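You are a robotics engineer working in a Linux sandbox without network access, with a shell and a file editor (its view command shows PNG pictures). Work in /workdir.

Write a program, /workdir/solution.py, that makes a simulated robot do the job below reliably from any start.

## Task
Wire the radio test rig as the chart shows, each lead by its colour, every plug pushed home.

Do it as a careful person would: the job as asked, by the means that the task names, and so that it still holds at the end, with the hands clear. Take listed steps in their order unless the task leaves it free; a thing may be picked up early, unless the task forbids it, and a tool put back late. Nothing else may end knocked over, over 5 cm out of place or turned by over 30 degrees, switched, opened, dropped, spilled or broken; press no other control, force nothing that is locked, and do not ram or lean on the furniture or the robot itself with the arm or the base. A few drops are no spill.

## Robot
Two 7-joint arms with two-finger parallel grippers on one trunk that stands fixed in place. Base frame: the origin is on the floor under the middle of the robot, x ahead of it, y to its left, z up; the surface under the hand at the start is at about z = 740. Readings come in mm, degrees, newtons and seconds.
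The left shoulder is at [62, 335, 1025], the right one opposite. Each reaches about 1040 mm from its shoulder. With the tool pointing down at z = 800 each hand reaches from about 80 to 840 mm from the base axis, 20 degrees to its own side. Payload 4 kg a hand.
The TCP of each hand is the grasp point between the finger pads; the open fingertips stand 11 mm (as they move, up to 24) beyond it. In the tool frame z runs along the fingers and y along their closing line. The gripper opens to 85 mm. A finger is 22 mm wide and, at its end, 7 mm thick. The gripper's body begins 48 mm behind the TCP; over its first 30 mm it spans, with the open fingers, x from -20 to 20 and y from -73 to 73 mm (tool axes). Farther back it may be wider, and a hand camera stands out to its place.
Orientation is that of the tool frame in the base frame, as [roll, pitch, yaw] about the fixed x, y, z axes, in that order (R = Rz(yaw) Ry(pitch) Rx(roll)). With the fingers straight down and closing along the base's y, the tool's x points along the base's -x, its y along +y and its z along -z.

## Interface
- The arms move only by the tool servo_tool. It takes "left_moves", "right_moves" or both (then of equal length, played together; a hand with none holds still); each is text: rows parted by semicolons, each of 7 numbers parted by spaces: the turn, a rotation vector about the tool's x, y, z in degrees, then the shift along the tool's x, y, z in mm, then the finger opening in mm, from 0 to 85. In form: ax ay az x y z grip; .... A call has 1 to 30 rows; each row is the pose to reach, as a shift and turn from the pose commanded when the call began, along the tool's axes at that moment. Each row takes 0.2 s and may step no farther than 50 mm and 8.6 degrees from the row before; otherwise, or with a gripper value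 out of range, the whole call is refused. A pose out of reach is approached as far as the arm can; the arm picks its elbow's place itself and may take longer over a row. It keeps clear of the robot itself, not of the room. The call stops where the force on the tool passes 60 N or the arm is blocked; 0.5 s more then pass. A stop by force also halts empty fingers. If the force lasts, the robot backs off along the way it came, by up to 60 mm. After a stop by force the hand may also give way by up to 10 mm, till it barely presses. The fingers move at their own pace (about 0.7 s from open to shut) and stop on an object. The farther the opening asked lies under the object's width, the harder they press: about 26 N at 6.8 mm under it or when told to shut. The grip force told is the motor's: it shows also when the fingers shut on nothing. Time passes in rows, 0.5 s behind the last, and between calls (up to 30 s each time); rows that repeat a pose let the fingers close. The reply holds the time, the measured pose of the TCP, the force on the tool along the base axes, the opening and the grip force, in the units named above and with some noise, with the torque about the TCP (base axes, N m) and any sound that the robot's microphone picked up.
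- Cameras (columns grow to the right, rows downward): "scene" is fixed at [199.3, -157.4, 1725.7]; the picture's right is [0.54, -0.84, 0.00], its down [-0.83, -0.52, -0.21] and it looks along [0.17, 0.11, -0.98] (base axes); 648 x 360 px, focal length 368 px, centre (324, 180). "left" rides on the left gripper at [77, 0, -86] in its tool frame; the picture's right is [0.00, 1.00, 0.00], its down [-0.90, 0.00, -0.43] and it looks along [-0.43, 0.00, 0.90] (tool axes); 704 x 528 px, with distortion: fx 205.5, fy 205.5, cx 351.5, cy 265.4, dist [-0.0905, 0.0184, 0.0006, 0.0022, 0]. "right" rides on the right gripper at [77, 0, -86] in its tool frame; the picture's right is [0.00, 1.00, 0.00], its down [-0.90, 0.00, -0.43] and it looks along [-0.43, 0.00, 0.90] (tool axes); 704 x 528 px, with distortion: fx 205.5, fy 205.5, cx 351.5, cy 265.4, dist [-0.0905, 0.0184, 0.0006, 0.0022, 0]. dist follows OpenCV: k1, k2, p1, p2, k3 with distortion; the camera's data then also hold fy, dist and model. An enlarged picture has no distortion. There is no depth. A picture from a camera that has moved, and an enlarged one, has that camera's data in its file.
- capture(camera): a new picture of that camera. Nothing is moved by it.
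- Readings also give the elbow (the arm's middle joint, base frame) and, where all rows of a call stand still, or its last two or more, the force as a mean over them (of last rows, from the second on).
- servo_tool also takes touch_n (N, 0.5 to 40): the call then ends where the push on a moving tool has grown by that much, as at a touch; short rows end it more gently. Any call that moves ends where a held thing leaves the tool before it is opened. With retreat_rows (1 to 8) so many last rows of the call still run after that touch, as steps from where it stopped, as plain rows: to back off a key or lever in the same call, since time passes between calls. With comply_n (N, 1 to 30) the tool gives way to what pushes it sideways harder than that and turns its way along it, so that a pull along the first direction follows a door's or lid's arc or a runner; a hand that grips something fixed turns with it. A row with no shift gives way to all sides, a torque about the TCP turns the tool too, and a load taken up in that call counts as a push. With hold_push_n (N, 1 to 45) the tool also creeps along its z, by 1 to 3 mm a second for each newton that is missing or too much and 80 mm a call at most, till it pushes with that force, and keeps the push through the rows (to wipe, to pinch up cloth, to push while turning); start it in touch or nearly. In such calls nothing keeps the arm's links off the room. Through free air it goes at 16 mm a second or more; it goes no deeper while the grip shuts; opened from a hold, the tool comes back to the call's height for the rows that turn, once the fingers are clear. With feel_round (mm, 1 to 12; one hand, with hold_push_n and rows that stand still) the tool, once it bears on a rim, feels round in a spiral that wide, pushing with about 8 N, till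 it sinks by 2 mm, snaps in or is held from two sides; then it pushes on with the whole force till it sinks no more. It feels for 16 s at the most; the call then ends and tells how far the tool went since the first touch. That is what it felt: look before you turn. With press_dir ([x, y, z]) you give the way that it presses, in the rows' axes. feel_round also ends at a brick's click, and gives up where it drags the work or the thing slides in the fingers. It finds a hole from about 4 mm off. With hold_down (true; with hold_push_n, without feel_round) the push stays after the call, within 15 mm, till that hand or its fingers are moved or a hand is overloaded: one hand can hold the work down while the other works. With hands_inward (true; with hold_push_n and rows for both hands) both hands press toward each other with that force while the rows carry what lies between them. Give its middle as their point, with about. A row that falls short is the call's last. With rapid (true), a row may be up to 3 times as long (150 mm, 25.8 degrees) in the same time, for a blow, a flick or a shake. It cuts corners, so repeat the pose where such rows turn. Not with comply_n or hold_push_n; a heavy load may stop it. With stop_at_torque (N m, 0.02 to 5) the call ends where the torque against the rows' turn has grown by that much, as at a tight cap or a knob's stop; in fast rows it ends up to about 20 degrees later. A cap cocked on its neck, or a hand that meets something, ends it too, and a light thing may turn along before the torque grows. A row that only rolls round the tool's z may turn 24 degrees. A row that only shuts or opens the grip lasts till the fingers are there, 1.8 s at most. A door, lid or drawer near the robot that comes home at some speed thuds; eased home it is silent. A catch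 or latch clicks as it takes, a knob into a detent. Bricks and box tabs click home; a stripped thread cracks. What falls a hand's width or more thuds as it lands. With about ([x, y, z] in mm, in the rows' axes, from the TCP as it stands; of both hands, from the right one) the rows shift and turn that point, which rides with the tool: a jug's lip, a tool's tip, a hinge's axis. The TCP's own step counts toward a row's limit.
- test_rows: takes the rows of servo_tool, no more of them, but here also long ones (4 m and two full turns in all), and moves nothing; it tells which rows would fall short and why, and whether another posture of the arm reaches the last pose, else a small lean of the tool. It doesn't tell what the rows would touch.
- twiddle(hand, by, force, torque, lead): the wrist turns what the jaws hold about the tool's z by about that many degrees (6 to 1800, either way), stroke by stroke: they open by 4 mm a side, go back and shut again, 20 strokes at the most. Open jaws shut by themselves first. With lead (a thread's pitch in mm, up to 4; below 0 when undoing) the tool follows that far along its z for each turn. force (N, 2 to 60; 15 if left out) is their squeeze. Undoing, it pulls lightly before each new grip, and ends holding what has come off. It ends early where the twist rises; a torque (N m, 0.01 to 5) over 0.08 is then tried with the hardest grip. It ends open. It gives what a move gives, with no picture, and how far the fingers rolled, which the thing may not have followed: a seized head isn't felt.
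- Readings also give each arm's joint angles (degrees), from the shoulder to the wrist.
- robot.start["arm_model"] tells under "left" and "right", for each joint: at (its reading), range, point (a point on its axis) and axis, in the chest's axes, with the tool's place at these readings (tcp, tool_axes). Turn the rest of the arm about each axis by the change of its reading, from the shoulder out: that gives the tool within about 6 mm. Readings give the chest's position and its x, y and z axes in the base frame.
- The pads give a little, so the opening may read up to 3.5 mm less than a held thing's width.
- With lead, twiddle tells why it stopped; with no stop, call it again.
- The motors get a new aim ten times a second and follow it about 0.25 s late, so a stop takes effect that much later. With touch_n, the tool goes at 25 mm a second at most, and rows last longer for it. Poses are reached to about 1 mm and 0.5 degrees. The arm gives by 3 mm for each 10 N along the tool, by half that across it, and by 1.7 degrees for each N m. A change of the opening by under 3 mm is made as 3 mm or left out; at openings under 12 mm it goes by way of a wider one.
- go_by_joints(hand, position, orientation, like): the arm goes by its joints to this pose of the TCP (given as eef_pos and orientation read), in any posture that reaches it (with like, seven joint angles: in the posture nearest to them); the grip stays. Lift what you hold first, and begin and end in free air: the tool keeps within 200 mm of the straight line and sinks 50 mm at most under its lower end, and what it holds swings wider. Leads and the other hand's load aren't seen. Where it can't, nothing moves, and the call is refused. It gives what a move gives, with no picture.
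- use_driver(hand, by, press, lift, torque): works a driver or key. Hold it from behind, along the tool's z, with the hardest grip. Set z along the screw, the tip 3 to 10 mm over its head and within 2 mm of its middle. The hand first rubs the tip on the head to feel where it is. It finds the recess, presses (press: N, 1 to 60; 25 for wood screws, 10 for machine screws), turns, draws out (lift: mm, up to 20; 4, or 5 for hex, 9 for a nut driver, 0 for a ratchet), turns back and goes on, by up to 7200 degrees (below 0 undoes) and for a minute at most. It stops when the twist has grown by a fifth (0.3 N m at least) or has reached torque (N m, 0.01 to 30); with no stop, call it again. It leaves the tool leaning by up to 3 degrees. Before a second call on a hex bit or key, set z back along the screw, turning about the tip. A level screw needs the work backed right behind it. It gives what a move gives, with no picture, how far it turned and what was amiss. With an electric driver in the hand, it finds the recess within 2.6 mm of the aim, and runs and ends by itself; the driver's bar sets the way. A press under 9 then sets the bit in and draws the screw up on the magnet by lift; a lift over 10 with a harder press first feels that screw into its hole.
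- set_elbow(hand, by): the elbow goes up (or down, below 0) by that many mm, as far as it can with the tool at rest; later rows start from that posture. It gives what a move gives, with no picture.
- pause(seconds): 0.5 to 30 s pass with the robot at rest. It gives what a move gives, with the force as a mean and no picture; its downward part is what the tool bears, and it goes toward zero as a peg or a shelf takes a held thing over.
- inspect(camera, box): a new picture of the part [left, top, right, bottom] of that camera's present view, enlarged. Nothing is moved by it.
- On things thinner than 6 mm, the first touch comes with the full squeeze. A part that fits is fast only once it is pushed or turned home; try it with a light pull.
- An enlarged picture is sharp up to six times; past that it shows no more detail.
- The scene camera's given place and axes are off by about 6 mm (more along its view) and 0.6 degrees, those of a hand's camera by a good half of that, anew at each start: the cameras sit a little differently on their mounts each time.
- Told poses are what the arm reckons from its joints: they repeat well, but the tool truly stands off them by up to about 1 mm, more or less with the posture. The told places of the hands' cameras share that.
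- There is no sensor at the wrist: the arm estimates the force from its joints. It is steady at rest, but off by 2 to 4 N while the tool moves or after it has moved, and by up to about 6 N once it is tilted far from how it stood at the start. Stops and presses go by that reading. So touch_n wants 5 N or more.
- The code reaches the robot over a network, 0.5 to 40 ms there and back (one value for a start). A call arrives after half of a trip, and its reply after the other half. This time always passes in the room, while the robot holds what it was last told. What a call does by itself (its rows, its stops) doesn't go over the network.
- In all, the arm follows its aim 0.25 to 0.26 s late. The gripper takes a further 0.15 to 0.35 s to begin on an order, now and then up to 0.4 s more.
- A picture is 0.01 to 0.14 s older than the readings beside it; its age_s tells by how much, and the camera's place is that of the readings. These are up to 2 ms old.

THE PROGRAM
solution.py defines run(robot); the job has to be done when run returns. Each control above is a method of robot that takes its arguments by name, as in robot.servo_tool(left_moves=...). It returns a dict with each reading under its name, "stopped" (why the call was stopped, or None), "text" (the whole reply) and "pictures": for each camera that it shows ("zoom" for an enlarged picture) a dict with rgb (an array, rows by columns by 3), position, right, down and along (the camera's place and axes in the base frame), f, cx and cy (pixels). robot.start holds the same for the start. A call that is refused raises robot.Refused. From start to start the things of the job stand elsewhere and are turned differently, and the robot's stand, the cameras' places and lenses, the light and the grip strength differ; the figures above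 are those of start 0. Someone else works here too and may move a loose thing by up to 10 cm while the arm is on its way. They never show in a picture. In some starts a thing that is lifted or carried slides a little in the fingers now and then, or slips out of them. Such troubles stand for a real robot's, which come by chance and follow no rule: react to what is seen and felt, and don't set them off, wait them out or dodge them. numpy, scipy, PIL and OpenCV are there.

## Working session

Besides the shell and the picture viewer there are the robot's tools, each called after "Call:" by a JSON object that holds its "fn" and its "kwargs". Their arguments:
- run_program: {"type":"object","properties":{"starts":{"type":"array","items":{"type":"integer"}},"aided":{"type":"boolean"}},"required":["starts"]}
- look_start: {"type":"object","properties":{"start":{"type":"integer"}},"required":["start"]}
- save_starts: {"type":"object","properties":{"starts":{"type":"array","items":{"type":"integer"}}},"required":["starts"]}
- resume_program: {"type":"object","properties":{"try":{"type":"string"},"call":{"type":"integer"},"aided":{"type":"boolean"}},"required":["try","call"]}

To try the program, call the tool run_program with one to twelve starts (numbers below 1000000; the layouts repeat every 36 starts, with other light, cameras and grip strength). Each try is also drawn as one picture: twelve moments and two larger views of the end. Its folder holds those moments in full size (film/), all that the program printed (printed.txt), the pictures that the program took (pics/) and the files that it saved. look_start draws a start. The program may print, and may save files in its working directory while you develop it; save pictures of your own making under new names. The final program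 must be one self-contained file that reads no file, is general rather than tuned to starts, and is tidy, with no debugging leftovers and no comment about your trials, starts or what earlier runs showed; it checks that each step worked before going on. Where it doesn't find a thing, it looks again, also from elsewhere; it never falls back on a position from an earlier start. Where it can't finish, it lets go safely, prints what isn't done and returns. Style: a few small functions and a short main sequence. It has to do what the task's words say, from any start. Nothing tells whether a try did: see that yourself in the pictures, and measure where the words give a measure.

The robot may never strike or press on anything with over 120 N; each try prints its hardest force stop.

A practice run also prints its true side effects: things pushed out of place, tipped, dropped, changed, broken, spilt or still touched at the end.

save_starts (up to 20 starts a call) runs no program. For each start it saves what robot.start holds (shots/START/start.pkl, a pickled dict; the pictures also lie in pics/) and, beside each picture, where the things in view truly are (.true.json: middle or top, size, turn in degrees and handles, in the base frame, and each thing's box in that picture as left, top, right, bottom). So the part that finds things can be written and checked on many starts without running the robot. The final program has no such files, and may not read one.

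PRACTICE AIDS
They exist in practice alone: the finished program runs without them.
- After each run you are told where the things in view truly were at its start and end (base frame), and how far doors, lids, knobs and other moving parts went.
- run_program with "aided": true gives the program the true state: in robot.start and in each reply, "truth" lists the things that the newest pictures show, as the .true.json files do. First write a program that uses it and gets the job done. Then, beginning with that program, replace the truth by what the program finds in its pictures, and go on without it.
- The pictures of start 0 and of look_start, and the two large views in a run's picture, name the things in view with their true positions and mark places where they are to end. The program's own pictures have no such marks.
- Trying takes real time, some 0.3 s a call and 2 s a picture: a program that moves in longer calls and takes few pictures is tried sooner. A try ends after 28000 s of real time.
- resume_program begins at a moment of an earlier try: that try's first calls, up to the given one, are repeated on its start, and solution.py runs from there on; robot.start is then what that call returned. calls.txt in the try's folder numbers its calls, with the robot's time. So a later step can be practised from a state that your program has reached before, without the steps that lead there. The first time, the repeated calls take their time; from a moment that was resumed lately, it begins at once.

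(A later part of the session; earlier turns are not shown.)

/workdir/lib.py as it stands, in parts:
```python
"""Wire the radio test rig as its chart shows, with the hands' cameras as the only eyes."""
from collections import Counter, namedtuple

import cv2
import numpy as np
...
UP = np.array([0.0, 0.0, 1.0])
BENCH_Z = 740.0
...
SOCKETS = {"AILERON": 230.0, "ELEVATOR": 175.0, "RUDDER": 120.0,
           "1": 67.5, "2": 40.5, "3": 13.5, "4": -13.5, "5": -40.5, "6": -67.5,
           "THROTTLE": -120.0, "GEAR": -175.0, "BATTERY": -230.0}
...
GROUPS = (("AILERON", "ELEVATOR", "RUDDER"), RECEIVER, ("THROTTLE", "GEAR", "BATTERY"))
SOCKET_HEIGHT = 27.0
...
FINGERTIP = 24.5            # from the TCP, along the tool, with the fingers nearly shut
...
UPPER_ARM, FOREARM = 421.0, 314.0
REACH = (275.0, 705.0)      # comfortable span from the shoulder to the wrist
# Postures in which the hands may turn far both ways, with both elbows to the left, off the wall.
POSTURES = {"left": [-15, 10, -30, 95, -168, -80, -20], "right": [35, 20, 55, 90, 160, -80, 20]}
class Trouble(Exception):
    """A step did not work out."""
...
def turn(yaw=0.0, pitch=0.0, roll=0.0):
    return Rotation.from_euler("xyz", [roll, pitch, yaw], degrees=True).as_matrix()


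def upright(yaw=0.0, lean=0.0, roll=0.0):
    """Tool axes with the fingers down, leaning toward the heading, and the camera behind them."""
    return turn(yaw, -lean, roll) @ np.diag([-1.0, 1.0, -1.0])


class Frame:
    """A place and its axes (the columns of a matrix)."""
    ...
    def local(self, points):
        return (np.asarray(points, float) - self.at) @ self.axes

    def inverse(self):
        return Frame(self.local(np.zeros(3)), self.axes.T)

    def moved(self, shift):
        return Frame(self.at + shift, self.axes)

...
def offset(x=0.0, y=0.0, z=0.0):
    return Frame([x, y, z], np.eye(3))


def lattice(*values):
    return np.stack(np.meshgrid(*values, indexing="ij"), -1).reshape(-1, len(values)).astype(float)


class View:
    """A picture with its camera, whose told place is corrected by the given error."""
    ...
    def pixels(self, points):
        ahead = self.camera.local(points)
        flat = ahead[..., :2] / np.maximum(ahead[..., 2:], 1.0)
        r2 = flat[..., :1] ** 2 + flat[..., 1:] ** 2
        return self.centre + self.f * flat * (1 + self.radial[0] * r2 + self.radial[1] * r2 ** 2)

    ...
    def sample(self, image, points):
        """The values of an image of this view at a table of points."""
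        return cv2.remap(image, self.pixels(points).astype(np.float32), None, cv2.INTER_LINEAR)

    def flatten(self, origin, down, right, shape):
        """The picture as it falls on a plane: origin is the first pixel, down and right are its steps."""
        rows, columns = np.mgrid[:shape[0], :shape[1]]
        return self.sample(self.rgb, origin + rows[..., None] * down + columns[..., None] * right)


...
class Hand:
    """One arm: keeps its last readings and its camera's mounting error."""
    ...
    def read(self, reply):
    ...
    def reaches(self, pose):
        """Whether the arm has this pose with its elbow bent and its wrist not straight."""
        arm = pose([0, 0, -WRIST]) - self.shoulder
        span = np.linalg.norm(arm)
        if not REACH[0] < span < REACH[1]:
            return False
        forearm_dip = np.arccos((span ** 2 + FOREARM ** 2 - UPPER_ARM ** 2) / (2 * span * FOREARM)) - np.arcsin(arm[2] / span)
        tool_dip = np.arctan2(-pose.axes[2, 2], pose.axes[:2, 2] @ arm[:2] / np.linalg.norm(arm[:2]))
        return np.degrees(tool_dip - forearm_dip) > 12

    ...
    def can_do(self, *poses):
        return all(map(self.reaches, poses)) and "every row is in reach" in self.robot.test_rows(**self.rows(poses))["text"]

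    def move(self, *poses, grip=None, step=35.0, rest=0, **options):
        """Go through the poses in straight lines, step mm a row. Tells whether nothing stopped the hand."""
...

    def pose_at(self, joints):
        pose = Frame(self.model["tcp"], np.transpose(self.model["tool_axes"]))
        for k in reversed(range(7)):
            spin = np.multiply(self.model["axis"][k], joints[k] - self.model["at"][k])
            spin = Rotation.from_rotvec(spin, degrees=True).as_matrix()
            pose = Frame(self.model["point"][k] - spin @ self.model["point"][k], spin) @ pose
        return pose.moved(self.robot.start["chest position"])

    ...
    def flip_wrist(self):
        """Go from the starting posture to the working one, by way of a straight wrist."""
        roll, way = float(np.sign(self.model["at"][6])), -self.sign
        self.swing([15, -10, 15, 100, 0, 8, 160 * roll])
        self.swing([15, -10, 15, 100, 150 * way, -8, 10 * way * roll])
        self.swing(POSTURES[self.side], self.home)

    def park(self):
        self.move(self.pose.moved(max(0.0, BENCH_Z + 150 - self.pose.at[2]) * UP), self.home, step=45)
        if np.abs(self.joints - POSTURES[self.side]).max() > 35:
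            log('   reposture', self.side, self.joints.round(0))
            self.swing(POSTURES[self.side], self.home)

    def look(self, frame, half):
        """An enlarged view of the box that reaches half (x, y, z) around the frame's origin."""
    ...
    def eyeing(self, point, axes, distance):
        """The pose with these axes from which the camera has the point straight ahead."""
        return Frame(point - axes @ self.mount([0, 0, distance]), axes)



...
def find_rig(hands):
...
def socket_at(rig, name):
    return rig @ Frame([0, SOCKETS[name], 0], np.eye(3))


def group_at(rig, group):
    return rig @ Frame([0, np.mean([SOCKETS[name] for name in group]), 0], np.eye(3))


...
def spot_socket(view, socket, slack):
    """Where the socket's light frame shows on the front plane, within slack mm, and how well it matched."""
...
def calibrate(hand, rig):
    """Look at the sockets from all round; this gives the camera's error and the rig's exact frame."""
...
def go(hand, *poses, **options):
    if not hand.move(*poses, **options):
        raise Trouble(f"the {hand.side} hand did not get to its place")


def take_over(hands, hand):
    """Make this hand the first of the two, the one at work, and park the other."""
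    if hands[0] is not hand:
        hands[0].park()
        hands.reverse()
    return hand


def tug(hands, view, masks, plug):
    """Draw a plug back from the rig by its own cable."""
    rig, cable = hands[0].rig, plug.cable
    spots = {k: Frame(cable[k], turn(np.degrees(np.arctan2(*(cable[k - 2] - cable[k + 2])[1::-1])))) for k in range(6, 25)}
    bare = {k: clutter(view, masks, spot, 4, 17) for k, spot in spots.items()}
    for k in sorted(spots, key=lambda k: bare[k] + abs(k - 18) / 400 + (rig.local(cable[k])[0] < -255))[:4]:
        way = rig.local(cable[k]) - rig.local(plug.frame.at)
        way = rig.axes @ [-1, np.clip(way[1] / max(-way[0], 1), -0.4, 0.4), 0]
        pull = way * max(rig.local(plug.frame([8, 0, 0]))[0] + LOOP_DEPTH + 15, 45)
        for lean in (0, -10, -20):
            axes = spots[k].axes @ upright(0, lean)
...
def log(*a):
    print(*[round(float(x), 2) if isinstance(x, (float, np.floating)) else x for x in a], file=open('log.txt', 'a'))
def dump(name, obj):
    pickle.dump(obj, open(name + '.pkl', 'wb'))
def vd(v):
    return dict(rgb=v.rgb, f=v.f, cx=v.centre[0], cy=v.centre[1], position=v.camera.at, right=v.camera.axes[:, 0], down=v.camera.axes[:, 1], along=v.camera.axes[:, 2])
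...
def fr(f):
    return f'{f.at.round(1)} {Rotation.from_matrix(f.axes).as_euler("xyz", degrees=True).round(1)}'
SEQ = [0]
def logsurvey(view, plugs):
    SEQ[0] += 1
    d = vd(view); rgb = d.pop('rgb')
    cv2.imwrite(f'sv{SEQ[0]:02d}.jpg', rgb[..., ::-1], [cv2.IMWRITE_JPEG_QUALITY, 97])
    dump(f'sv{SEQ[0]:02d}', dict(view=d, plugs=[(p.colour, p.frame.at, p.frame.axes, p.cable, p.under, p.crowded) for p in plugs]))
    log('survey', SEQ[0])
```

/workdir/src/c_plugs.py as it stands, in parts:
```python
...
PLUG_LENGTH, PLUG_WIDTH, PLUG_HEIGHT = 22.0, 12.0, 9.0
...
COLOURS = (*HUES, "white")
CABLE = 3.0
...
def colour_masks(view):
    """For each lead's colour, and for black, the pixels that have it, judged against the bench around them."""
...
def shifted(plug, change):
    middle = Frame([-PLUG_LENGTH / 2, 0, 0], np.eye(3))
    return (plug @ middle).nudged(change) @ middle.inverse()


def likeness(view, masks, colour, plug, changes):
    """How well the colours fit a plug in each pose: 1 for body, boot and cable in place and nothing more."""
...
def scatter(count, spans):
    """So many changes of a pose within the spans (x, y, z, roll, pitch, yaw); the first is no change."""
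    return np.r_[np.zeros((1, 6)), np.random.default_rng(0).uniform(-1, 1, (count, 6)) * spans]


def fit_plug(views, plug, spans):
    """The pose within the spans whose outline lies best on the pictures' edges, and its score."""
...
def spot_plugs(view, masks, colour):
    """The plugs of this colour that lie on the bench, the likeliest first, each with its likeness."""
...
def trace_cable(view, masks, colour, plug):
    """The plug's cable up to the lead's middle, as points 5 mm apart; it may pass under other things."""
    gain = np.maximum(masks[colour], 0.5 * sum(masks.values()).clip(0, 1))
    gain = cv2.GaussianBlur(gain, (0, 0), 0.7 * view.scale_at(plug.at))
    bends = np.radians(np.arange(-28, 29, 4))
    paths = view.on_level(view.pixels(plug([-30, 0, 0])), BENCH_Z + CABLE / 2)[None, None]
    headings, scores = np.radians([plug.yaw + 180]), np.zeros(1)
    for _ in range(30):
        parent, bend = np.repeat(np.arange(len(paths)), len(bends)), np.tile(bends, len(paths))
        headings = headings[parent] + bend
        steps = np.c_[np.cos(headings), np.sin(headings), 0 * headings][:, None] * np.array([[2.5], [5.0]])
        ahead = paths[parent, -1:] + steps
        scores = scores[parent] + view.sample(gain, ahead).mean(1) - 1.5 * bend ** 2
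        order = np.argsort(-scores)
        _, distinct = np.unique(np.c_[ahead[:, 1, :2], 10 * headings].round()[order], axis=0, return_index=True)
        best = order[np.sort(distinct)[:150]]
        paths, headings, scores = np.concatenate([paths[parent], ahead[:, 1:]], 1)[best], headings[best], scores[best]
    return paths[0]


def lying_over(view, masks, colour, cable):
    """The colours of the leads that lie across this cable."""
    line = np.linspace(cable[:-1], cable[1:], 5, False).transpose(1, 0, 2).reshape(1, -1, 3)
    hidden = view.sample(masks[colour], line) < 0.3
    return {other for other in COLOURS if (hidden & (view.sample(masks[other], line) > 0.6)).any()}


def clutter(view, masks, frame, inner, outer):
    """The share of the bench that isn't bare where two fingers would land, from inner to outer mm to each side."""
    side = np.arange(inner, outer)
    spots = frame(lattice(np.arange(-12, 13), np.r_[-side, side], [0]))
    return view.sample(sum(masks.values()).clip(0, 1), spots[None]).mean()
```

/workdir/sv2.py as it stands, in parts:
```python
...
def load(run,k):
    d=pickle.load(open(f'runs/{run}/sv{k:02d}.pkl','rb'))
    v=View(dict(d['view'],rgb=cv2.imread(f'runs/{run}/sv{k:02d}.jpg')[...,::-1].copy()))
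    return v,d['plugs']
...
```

View /workdir/v/a.png

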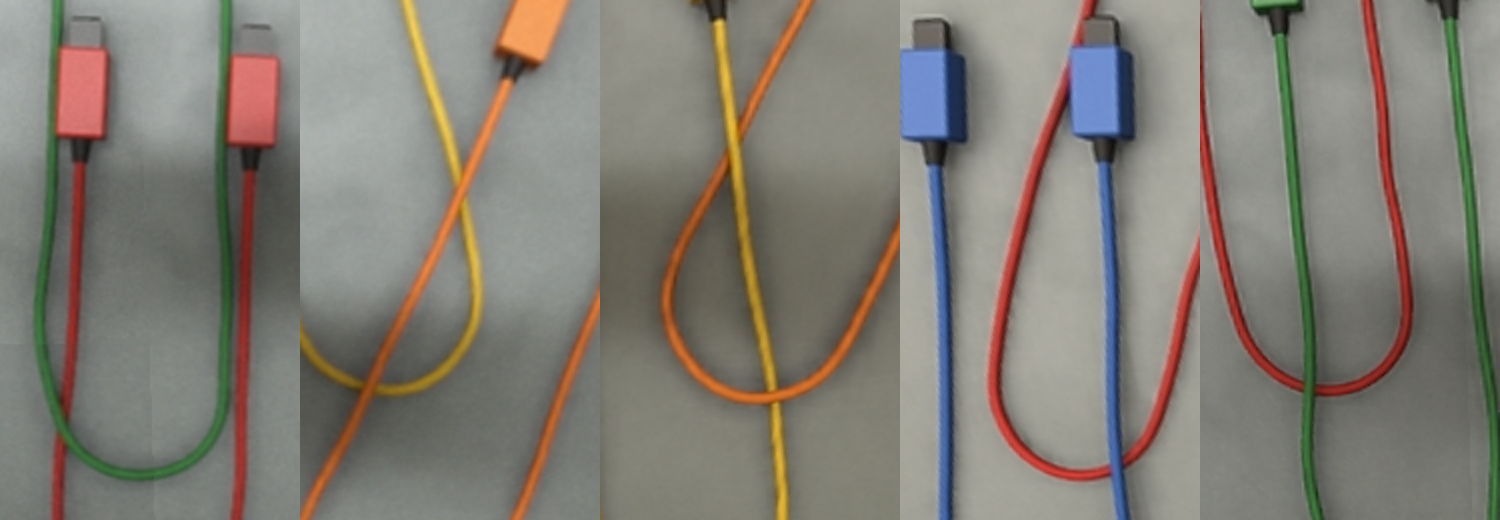

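```bash
cd /workdir && python3 - <<'E'
s=open('src/a_core.py').read()
s=s.replace("from collections import Counter, namedtuple\n","from collections import Counter, namedtuple\nfrom itertools import combinations, permutations\n")
s=s.replace("        if not REACH[0] < span < REACH[1]:\n","        if not REACH[0] < span < REACH[1] or self.sign * pose.at[1] < -CROSSING[self.side]:\n")
s=s.replace("# Postures in which",'CROSSING = {"left": 150.0, "right": 190.0}      # how far each hand may go to the side of the parked arm\n# Postures in which')
s=s.replace("REACH = (275.0, 705.0)","REACH = (255.0, 705.0)")
s=s.replace('''    def pose_at(self, joints):''','''    def go(self, *poses, **options):
        if not self.move(*poses, **options):
            raise Trouble(f"the {self.side} hand did not get to its place")

    def rise(self, height):
        self.move(self.pose.moved(max(0.0, BENCH_Z + height - self.pose.at[2]) * UP), step=20, rest=1)

    def pose_at(self, joints):''')
s=s.replace("        self.move(self.pose.moved(max(0.0, BENCH_Z + 150 - self.pose.at[2]) * UP), self.home, step=45)\n","        self.move(self.pose.moved(max(0.0, BENCH_Z + 170 - self.pose.at[2]) * UP), self.home, step=45)\n")
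s=s.replace("> 35:\n","> 45:\n")
s+='''

def take_over(hands, hand):
    """Make this hand the first of the two, the one at work, and park the other."""
    if hands[0] is not hand:
        hands[0].park()
        hands.reverse()
    return hand


def choose_hand(hands, leans, route):
    """A hand and a lean with which all the poses of route(hand, lean) are in reach; that hand takes over."""
    for lean, hand in [(lean, hand) for lean in leans for hand in hands]:
        poses = route(hand, lean)
        if all(map(hand.reaches, poses)) and take_over(hands, hand).can_do(*poses):
            return hand, lean
    raise Trouble("no hand reaches there")
'''
s=s.replace('return all(map(self.reaches, poses)) and "every row','return "every row')
open('src/a_core.py','w').write(s)
s=open('src/c_plugs.py').read()
s=s.replace("for _ in range(30):","for _ in range(33):")
a=s.index("def clutter")
s=s[:a].rstrip()+'\n'
s=s.replace('''    line = np.linspace(cable[:-1], cable[1:], 5, False).transpose(1, 0, 2).reshape(1, -1, 3)
''','''    line = np.linspace(cable[:-1], cable[1:], 5, False).reshape(1, -1, 3)
''')
open('src/c_plugs.py','w').write(s)
s=open('src/dev.py').read()
s=s.replace("p.under, p.crowded)","p.under, 0)")
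s+='''def logviews(tag, views, **k):
    SEQ.append(0)
    dump(f'{tag}{SEQ[0]:02d}_{len(SEQ)}', dict(views=[dict(vd(v), rgb=cv2.imencode('.jpg', v.rgb, [1, 95])[1]) for v in views], **{n: (f.at, f.axes) for n, f in k.items()}))
'''
open('src/dev.py','w').write(s)
E
cat > src/d_work.py <<'E'
# ---------------------------------------------------------------- surveying the bench

CHART = {"1": "yellow", "2": "blue", "3": "white", "4": "green", "5": "red", "6": "orange",
         "ELEVATOR": "yellow", "AILERON": "blue", "THROTTLE": "white", "RUDDER": "green", "BATTERY": "red", "GEAR": "orange"}
BENCH_DEPTH = 265.0         # from the sockets to the bench's front edge
Plug = namedtuple("Plug", "colour frame cable under")


def mosaic(tiles, rig):
    """Enlarged views from one place, joined into one picture of the bench that looks straight down."""
    corner, down, right = rig([30, 360, -SOCKET_HEIGHT]), -rig.axes[:, 0], -rig.axes[:, 1]
    rgb = np.max([tile.flatten(corner, down / 2, right / 2, (680, 1440)) for tile in tiles], axis=0)
    f, cx, cy = 2 * (tiles[0].camera.at - corner) @ np.c_[UP, right, down]
    return View(dict(rgb=rgb, f=f, cx=cx, cy=cy, position=tiles[0].camera.at, right=right, down=down, along=-UP))


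def middle_of(frame):
    return frame([-PLUG_LENGTH / 2, 0, 0])


class Bench:
    """What one look from above shows: the sockets that are still open and the loose plugs for them."""

    def __init__(self, view, rig, plugged):
        self.view, self.rig, self.masks = view, rig, colour_masks(view)
        self.todo = [name for name in CHART if name not in plugged or not self.occupied(name)]
        beside_rig = np.arange(len(view.rgb))[:, None] > view.pixels(rig([-10, 0, -SOCKET_HEIGHT]))[1]
        self.masks = {name: mask * beside_rig for name, mask in self.masks.items()}
        self.things = sum(self.masks.values()).clip(0, 1)
        self.plugs = []
        for colour, wanted in Counter(CHART[name] for name in self.todo).items():
            self.find_plugs(colour, wanted)
        logsurvey(view, self.plugs)

    def occupied(self, name):
        changes = lattice([-1, 0, 1], [-2, 0, 2], [0], [0], [0], [0])
        return likeness(self.view, self.masks, CHART[name], socket_at(self.rig, name), changes).max() > 0.35

    def find_plugs(self, colour, wanted):
        for score, frame in spot_plugs(self.view, self.masks, colour):
            known = self.lead(colour)
            if score < 0.6 or len(known) == wanted:
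                break
            if any(np.linalg.norm(middle_of(frame) - middle_of(other.frame)) < 9 for other in known):
                continue
            frame, fit = fit_plug([self.view], frame, [3, 3, 0, 0, 0, 10])
            cable = trace_cable(self.view, self.masks, colour, frame)
            shown = {other: self.view.sample(self.masks[other], cable[None, :16]).mean() for other in COLOURS}
            cable = cable[np.cumprod(self.rig.local(cable)[:, 0] > -BENCH_DEPTH) > 0]
            if fit > 0.35 and shown[colour] >= max(0.4, *shown.values()) and len(cable) > 1:
                self.plugs.append(Plug(colour, frame, cable, lying_over(self.view, self.masks, colour, cable)))
            log('  seen', colour, score, fit, shown[colour], self.rig.local(frame.at)[:2].round(0), round(frame.yaw), self.plugs[-1].under if self.plugs and self.plugs[-1].frame is frame else 'no')

    def lead(self, colour):
        return [plug for plug in self.plugs if plug.colour == colour]

    def anchors(self, colour):
        """The sockets in which this lead already sits."""
        return [socket_at(self.rig, name) for name in CHART if CHART[name] == colour and name not in self.todo]

    def clutter(self, frame, along, across):
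        """The share of the bench that isn't bare at these places along and across the frame."""
        return self.view.sample(self.things, frame(lattice(along, across, [0]))[None]).mean()


def survey(hand, plugged):
    """Look the bench over, and again from other places while plugs are missing."""
    poses = [hand.rig @ Frame([x, y * hand.sign, 240], upright())
             for x, y in ((-130, 0), (-160, 110), (-160, -90), (-130, 200), (-190, 50), (-190, 200))]
    benches = []
    for pose in [pose for pose in poses if hand.reaches(pose)][:3]:
        hand.move(pose, grip=85, step=45, rest=2)
        tiles = [hand.look(hand.rig @ offset(x, y, -SOCKET_HEIGHT), [90, 190, 0]) for x in (-55, -225) for y in (-175, 175)]
        benches.append(Bench(mosaic(tiles, hand.rig), hand.rig, plugged))
        if len(benches[-1].plugs) == len(benches[-1].todo):
            break
    return min(benches, key=lambda bench: len(bench.todo) - len(bench.plugs))


# ---------------------------------------------------------------- choosing what to do next

def span_of(colour):
    """The middle between this lead's two sockets, and half their distance."""
    low, high = sorted(SOCKETS[name] for name in CHART if CHART[name] == colour)
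    return (low + high) / 2, (high - low) / 2


def loop_of(colour, rig):
    """The corners of the ground that this lead will cover once it is plugged in."""
    middle, half = span_of(colour)
    corners = [(20, half + 15), (-55, half + 15), (half / 2 - 190, 35)]
    return rig([(x, middle + side * y, 0) for x, y in corners for side in (-1, 1)])


def within(points, frame):
    """Whether a plug lies on the ground that these points span."""
    hull = cv2.convexHull(np.float32(points[:, :2]))
    return any(cv2.pointPolygonTest(hull, tuple(frame([x, 0, 0])[:2]), False) > 0 for x in (8, -28))


def strain(first, second):
    """How hard two leads would pull at each other if they became linked; below 2 it does no harm."""
    return ((span_of(first)[0] - span_of(second)[0]) / 140) ** 2


def harm(bench, first, second):
    """What it costs to plug in the first lead while the second is still loose."""
    loop = loop_of(first, bench.rig)
    path = np.concatenate([loop] + [plug.cable for plug in bench.lead(first)])
    pinned = any(second in plug.under for plug in bench.lead(first))
    buried = sum(within(loop, plug.frame) for plug in bench.lead(second))
    swept = sum(within(path, plug.frame) for plug in bench.lead(second))
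    return 3 * pinned + buried * (0.5 + strain(first, second)) + swept


def next_lead(bench):
    """A lead that is begun, or else the first one in the least harmful order."""
    colours = sorted({plug.colour for plug in bench.plugs})
    costs = {pair: harm(bench, *pair) for pair in permutations(colours, 2)}
    order = min(permutations(colours), key=lambda order: sum(costs[pair] for pair in combinations(order, 2)))
    log('  order', order, sum(costs[pair] for pair in combinations(order, 2)))
    return sorted(order, key=lambda colour: not bench.anchors(colour))


def crowded(bench, plug):
    """Whether another plug lies where the fingers must go."""
    shape = lattice(range(-28, 9, 3), [-6, 0, 6], [0])
    return any((np.abs(plug.frame.local(other.frame(shape)) + [14, 0, 0])[:, :2] < [13, 17]).all(1).any()
               for other in bench.plugs if other is not plug)


def next_job(bench, colour, setbacks):
    """Which plug of this lead goes to which socket: by a short way that leads away from the other plug."""
    def cost(plug, name):
        socket = socket_at(bench.rig, name).at
        across = any((socket[1] - mate.frame.at[1]) * np.sign(plug.frame.at[1] - mate.frame.at[1]) < 25
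                     for mate in bench.lead(colour) if mate is not plug)
        return np.linalg.norm(plug.frame.at - socket) + 90 * across + 150 * crowded(bench, plug) + 60 * setbacks[name]
    return min(((plug, name) for plug in bench.lead(colour) for name in bench.todo if CHART[name] == colour), key=lambda job: cost(*job))


def free_place(bench, plug, toward, avoid=None):
    """A bare place for the plug, not far from where it lies and from the given point."""
    heading = turn(plug.frame.yaw - np.clip(plug.frame.yaw - bench.rig.yaw, -50, 50) * (avoid is None))

    def cost(frame):
        x, y, _ = bench.rig.local(frame.at)
        shift = np.linalg.norm(frame.at - plug.frame.at)
        taut = any(np.linalg.norm(frame.at - anchor.at) > 190 for anchor in bench.anchors(plug.colour))
        barred = shift < 30 or not -185 < x < -45 or abs(y) > 290 or taut or avoid is not None and within(avoid, frame @ offset(10))
        return (1000 * barred + shift + np.linalg.norm(frame.at - toward)
                + 700 * bench.clutter(frame, range(-32, 14, 2), range(-22, 23, 2)))
    return min((Frame(plug.frame.at + shift, heading) for shift in lattice(range(-150, 151, 10), range(-100, 101, 10), [0])), key=cost)


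# ---------------------------------------------------------------- handling plugs

HOVER = 50.0                # how far above the bench a plug is carried
STANDOFF = 20.0             # how far before its socket a plug is lined up
OPENING = 17.0


def pinch(frame, lean, clearance):
    """The tool's pose with the fingertips at the frame's origin, but no lower than this above the bench."""
    axes = frame.axes @ upright(0, lean)
    lowest = frame.at[2] - 11 * abs(axes[2, 0])
    return Frame(frame.at - FINGERTIP * axes[:, 2] + max(0.0, BENCH_Z + clearance - lowest) * UP, axes)


def grasp(plug, lean):
    return pinch(plug @ offset(-14, 0, -1), lean, 1.5)


def let_go(hand):
    hand.move(grip=OPENING)
    hand.rise(100)


def drag(hands, bench, plug, goal):
    """Move a plug to the goal by its own cable."""
    cable, change = plug.cable, goal @ plug.frame.inverse()
    best = np.clip(-plug.frame.local(goal.at)[0] / 5, 6, 18)
    spots = {k: Frame(cable[k] - 5 * UP, turn(np.degrees(np.arctan2(*(cable[k - 2] - cable[k + 2])[1::-1]))))
             for k in range(3, min(len(cable) - 2, 20))}
    if not spots:
        raise Trouble(f"the {plug.colour} cable is off the bench")
    k = min(spots, key=lambda k: bench.clutter(spots[k], range(-12, 13), np.r_[-16:-3, 4:17]) + abs(k - best) / 200)

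    def route(_, lean):
        start = pinch(spots[k], lean, -0.3)
        return [start.moved(HOVER * UP), start, change @ start, (change @ start).moved(HOVER * UP)]
    hand, lean = choose_hand(hands, (0, 10, -10, -20), route)
    above, start, end, _ = route(hand, lean)
    log('DRAG', plug.colour, hand.side, k, lean, bench.rig.local(plug.frame.at)[:2].round(0), bench.rig.local(goal.at)[:2].round(0), hand.text.split('\n')[0])
    hand.go(above, start.moved(12 * UP), grip=13, rest=1)
    hand.move(start, step=3, touch_n=8)
    hand.move(grip=0, rest=1)
    log('  shut', hand.width, hand.pose.at - start.at)
    if not 0.5 < hand.width < CABLE + 1:
        raise Trouble("the fingers did not close on the cable alone")
    hand.go(start.moved(15 * UP), end.moved(15 * UP), end.moved(4 * UP), step=5, touch_n=8)
    let_go(hand)


def look_closely(hand, plug, lean):
    """The plug's exact pose, from two sides, for it may lie raised or tilted."""
    above = grasp(plug.frame, lean).moved(HOVER * UP)
    sides = [above.moved(plug.frame.axes @ [0, y, 20]) for y in (-80, 80)]
    views = []
    for pose in min(sides, key=lambda side: abs(side.at[1] - hand.rig.at[1]) + 1000 * (not hand.reaches(side))), above:
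        hand.go(pose, grip=OPENING, rest=2)
        views.append(hand.look(plug.frame @ offset(-11, 0, 5), [32, 32, 12]))
    changes = scatter(6000, [14, 12, 13, 0, 0, 15]) + [0, 0, 10, 0, 0, 0]
    scores = np.mean([likeness(view, colour_masks(view), plug.colour, plug.frame, changes) for view in views], axis=0)
    rough = shifted(plug.frame, np.median(changes[np.argsort(-scores)[:8]], axis=0))
    frame, fit = fit_plug(views, rough, [3, 2, 4, 20, 15, 8])
    flat, flat_fit = fit_plug(views, plug.frame, [4, 4, 0, 0, 0, 8])
    log('  close', scores.max(), 'free', fit, fr(plug.frame.inverse() @ frame), 'flat', flat_fit, fr(plug.frame.inverse() @ flat))
    logviews('close', views, plug=plug.frame, frame=frame)
    if flat_fit > fit - 0.02:
        frame, fit = flat, flat_fit
    if fit < 0.3 or scores.max() < 0.45:
        raise Trouble(f"the {plug.colour} plug is no longer where it lay")
    return Frame(frame.at, turn(frame.yaw, -np.degrees(np.arcsin(frame.axes[2, 0]))))


def see_held(hand, held):
    """Where the plug now sits in the fingers, and the view that showed it."""
    if hand.width < PLUG_WIDTH - 2:
        raise Trouble("the plug has slipped out")
    view = hand.look(hand.pose @ held, [25, 25, 5])
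    tool = view.told @ hand.mount.inverse()
    frame, fit = fit_plug([view], tool @ held, [6, 2, 0, 0, 15, 0])
    log('  held', fit, fr((tool @ held).inverse() @ frame), 'w', hand.width)
    if fit < 0.33:
        raise Trouble("the plug has slipped")
    return tool.inverse() @ frame, view


def pick(hand, frame, lean):
    """Take the plug, draw its nose from under whatever lies on it, and lift it. Gives its pose in the tool's frame."""
    pose = grasp(frame, lean)
    hand.go(pose.moved(16 * UP), rest=1)
    if not hand.move(pose, step=5, touch_n=8):
        raise Trouble("the fingers met something beside the plug")
    hand.move(grip=0, rest=1)
    log('  grip', hand.width, hand.force, hand.pose.at - pose.at)
    if abs(hand.width - PLUG_WIDTH) > 1.5:
        raise Trouble("the fingers did not close on the plug alone")
    held = see_held(hand, pose.inverse() @ frame)[0]
    back = pose.moved(-14 * frame.axes[:, 0] + UP)
    hand.go(back, back.moved((BENCH_Z + HOVER - frame.at[2]) * UP), step=15)
    return held


def way_over(start, end, anchors):
    """Poses that arch over a lead's seated plug, so that the slack sweeps nothing along."""
    poses = []
    for anchor in anchors:
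        for share in (0.2, 0.4, 0.6, 0.8, 1.0):
            at = start.at + share * (end.at - start.at)
            room = np.sqrt(max(200 ** 2 - np.sum((at - anchor([-20, 0, 0]))[:2] ** 2), 0)) - 25
            lift = np.clip(room, 0, abs(end.at[1] - start.at[1]) / 2)
            poses.append(Frame(at + lift * UP, Rotation.from_matrix([start.axes, end.axes]).mean([1 - share, share]).as_matrix()))
    return poses + [end]


def push_home(hand, held, socket):
    """Push the held plug into the socket, feeling round for it if need be. Tells whether it snapped in."""
    for feel in (False, True):
        held, view = see_held(hand, held)
        spot, score = spot_socket(view, socket, 3)
        home = socket @ offset(y=socket.local(spot)[1] * (score > 0.6)) @ held.inverse()
        log('  socket', score, socket.local(spot), hand.force)
        along = socket.axes[:, 0]
        hand.go(home.moved(-10 * along), step=5, rest=1)
        if feel:
            hand.move(rest=1, hold_push_n=20, feel_round=3, press_dir=held.axes[:, 0].tolist())
        else:
            hand.move(home.moved(9 * along), home, step=2.5, touch_n=22)
        log('  push', feel, "snap" in hand.text, socket.local((hand.pose @ held).at), hand.force)
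        if "snap" in hand.text:
            return True
        hand.go(home.moved(-STANDOFF * along), step=5, rest=2)
    return False


def plug_in(hands, bench, plug, name):
    def route(hand, lean):
        take, put = grasp(plug.frame, lean), grasp(socket_at(hand.rig, name) @ offset(10), lean)
        return [take.moved(HOVER * UP), take, take.moved(HOVER * UP), put.moved(30 * UP), put]
    hand, lean = choose_hand(hands, (8, 14, 2, 20, -4, 26), route)
    log('PLAN', plug.colour, name, hand.side, lean, hand.text.split('\n')[0])
    held = pick(hand, look_closely(hand, plug, lean), lean)
    socket = socket_at(hand.rig, name)
    ready = socket @ offset(-STANDOFF) @ held.inverse()
    arch = way_over(hand.pose, ready.moved(25 * UP), [] if plug.under else bench.anchors(plug.colour))
    hand.go(*filter(hand.reaches, arch[:-1]), arch[-1], step=25)
    log('  carried', hand.force, 'arch', round(max(p.at[2] for p in arch) - arch[-1].at[2]))
    hand.go(ready, step=10, rest=2)
    if not push_home(hand, held, socket):
        raise Trouble("the plug did not go home")
    let_go(hand)


def lay_down(hand):
    """Let go of whatever the hand holds, close over the bench and clear of the rig."""
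    if hand.grip == 0 and hand.width > 1:
        tip = hand.rig.local(hand.pose([0, 0, FINGERTIP]))
        if tip[2] > 12 - SOCKET_HEIGHT:
            back = hand.pose.moved(hand.rig.axes @ [min(0, -95 - tip[0]), 0, 0])
            hand.move(back, back.moved((8 - SOCKET_HEIGHT - tip[2]) * UP), step=5, touch_n=8)
    let_go(hand)


def standing_proud(hands):
    """Look closely at every socket; gives the plugs that aren't home, with their sockets."""
    proud = []
    for group in GROUPS:
        def route(hand, lean):
            return [hand.eyeing(group_at(hand.rig, group)([-12, 0, 0]), upright(hand.rig.yaw, lean), 200)]
        hand, lean = choose_hand(hands, (0, 10, -10, 20), route)
        hand.go(*route(hand, lean), grip=85, rest=2)
        view = hand.look(group_at(hand.rig, group) @ offset(-15), [25, 85, 5])
        for name in group:
            socket = socket_at(hand.rig, name)
            frame, fit = fit_plug([view], socket @ offset(-3), [5, 2, 0, 0, 0, 0])
            log('  final', name, fit, socket.local(frame.at))
            if fit < 0.35 or socket.local(frame.at)[0] < -1.8:
                proud.append((Plug(CHART[name], frame, None, set(COLOURS)), name))
    return proud


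def clear_the_way(hands, bench, plug, name, setbacks):
    """Drag one plug aside if that should come first. Tells whether it did."""
    loop = loop_of(plug.colour, bench.rig)
    for other in bench.plugs:
        free = not bench.anchors(other.colour) and not any(mate.under for mate in bench.lead(other.colour))
        if free and strain(plug.colour, other.colour) > 2 and within(loop, other.frame) and setbacks[other.colour] < 3:
            setbacks[other.colour] += 1
            drag(hands, bench, other, free_place(bench, other, other.frame([-100, 0, 0]), loop))
            return True
    if setbacks[name] % 2 == crowded(bench, plug) ^ 1 and (setbacks[name] or crowded(bench, plug)):
        setbacks[name] += 1
        drag(hands, bench, plug, free_place(bench, plug, socket_at(bench.rig, name)([-100, 0, 0])))
        return True
    return False


def wire_up(hands):
    plugged, setbacks = set(), Counter()
    for _ in range(30):
        try:
            bench = survey(hands[0], plugged)
            if not bench.todo:
                proud = standing_proud(hands)
                if not proud:
                    return []
                plug, name = proud[0]
            elif not bench.plugs:
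                break
            else:
                jobs = [next_job(bench, colour, setbacks) for colour in next_lead(bench)]
                plug, name = min(jobs, key=lambda job: setbacks[job[1]] // 4)
                if clear_the_way(hands, bench, plug, name, setbacks):
                    continue
            setbacks[name] += 1
            plug_in(hands, bench, plug, name)
            plugged.add(name)
            setbacks[name] = 0
        except Trouble as trouble:
            log('TROUBLE', trouble)
            lay_down(hands[0])
    return bench.todo


def run(robot):
    hands = [Hand(robot, "left"), Hand(robot, "right")]
    for hand in hands:
        hand.flip_wrist()
    rig = find_rig(hands)
    for hand in hands[::-1]:
        take_over(hands, hand)
        hand.rig = rig = calibrate(hand, rig)
    print("not done:", wire_up(hands))
    hands[0].park()
E
python3 - <<'E'
s=open('/workdir/src/d_work.py').read()
s=s.replace("    if setbacks[name] % 2 == crowded(bench, plug) ^ 1 and (setbacks[name] or crowded(bench, plug)):\n","    if setbacks[name] % 3 in ((0, 1) if crowded(bench, plug) else (2,)):\n")
s=s.replace("setbacks[job[1]] // 4","setbacks[job[1]] // 6")
open('/workdir/src/d_work.py','w').write(s)
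E
sh build.sh; python3 - <<'E'
import pickle,lib,time
from lib import *
lib.logsurvey=lambda *a:0
lib.log=lambda *a: print(*a) if a[0]=='  order' else 0
for s in (0,5,11,13,21,64):
    d,at,ax=pickle.load(open(f'mos/016_start{s}_01.pkl','rb')); t=time.time(); b=Bench(View(d),Frame(at,ax),set())
    o=next_lead(b); plug,name=next_job(b,o[0],Counter())
    g=free_place(b,plug,socket_at(b.rig,name)([-100,0,0]))
    print(s,len(b.plugs),[(p.colour[0],''.join(u[0] for u in p.under)) for p in b.plugs if p.under],name,b.rig.local(plug.frame.at).round(),[p.colour for p in b.plugs if crowded(b,p)],b.rig.local(g.at).round(),round(time.time()-t,1))
E
```

```text
  order ('green', 'blue', 'yellow', 'orange', 'white', 'red') 11.048788265306122
0 12 [('y', 'o'), ('y', 'o'), ('r', 'g')] 4 [-76.   9. -23.] [] [-116.   -1.  -23.] 2.7
  order ('green', 'yellow', 'orange', 'white', 'red', 'blue') 14.026364795918367
5 12 [('y', 'g'), ('y', 'g')] 4 [-61.  33. -24.] [] [-51.   3. -24.] 2.5
  order ('orange', 'red', 'green', 'blue', 'yellow', 'white') 13.843061224489796
11 12 [('y', 'o'), ('r', 'b'), ('r', 'b'), ('o', 'y')] 6 [ -57. -115.  -23.] [] [-57. -75. -23.] 2.8
  order ('green', 'yellow', 'orange', 'white', 'red', 'blue') 13.18533163265306
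13 12 [('w', 'o')] 4 [-18.  25. -23.] ['red', 'red'] [-58.   5. -23.] 2.8
  order ('orange', 'red', 'green', 'blue', 'yellow', 'white') 21.68565051020408
21 12 [('y', 'o')] 6 [-112.  -82.  -23.] [] [-72. -92. -23.] 2.7
  order ('orange', 'red', 'green', 'blue', 'yellow', 'white') 14.435727040816326
64 12 [('r', 'g'), ('r', 'g')] 6 [-45. -92. -23.] [] [-105.  -72.  -23.] 2.8
```

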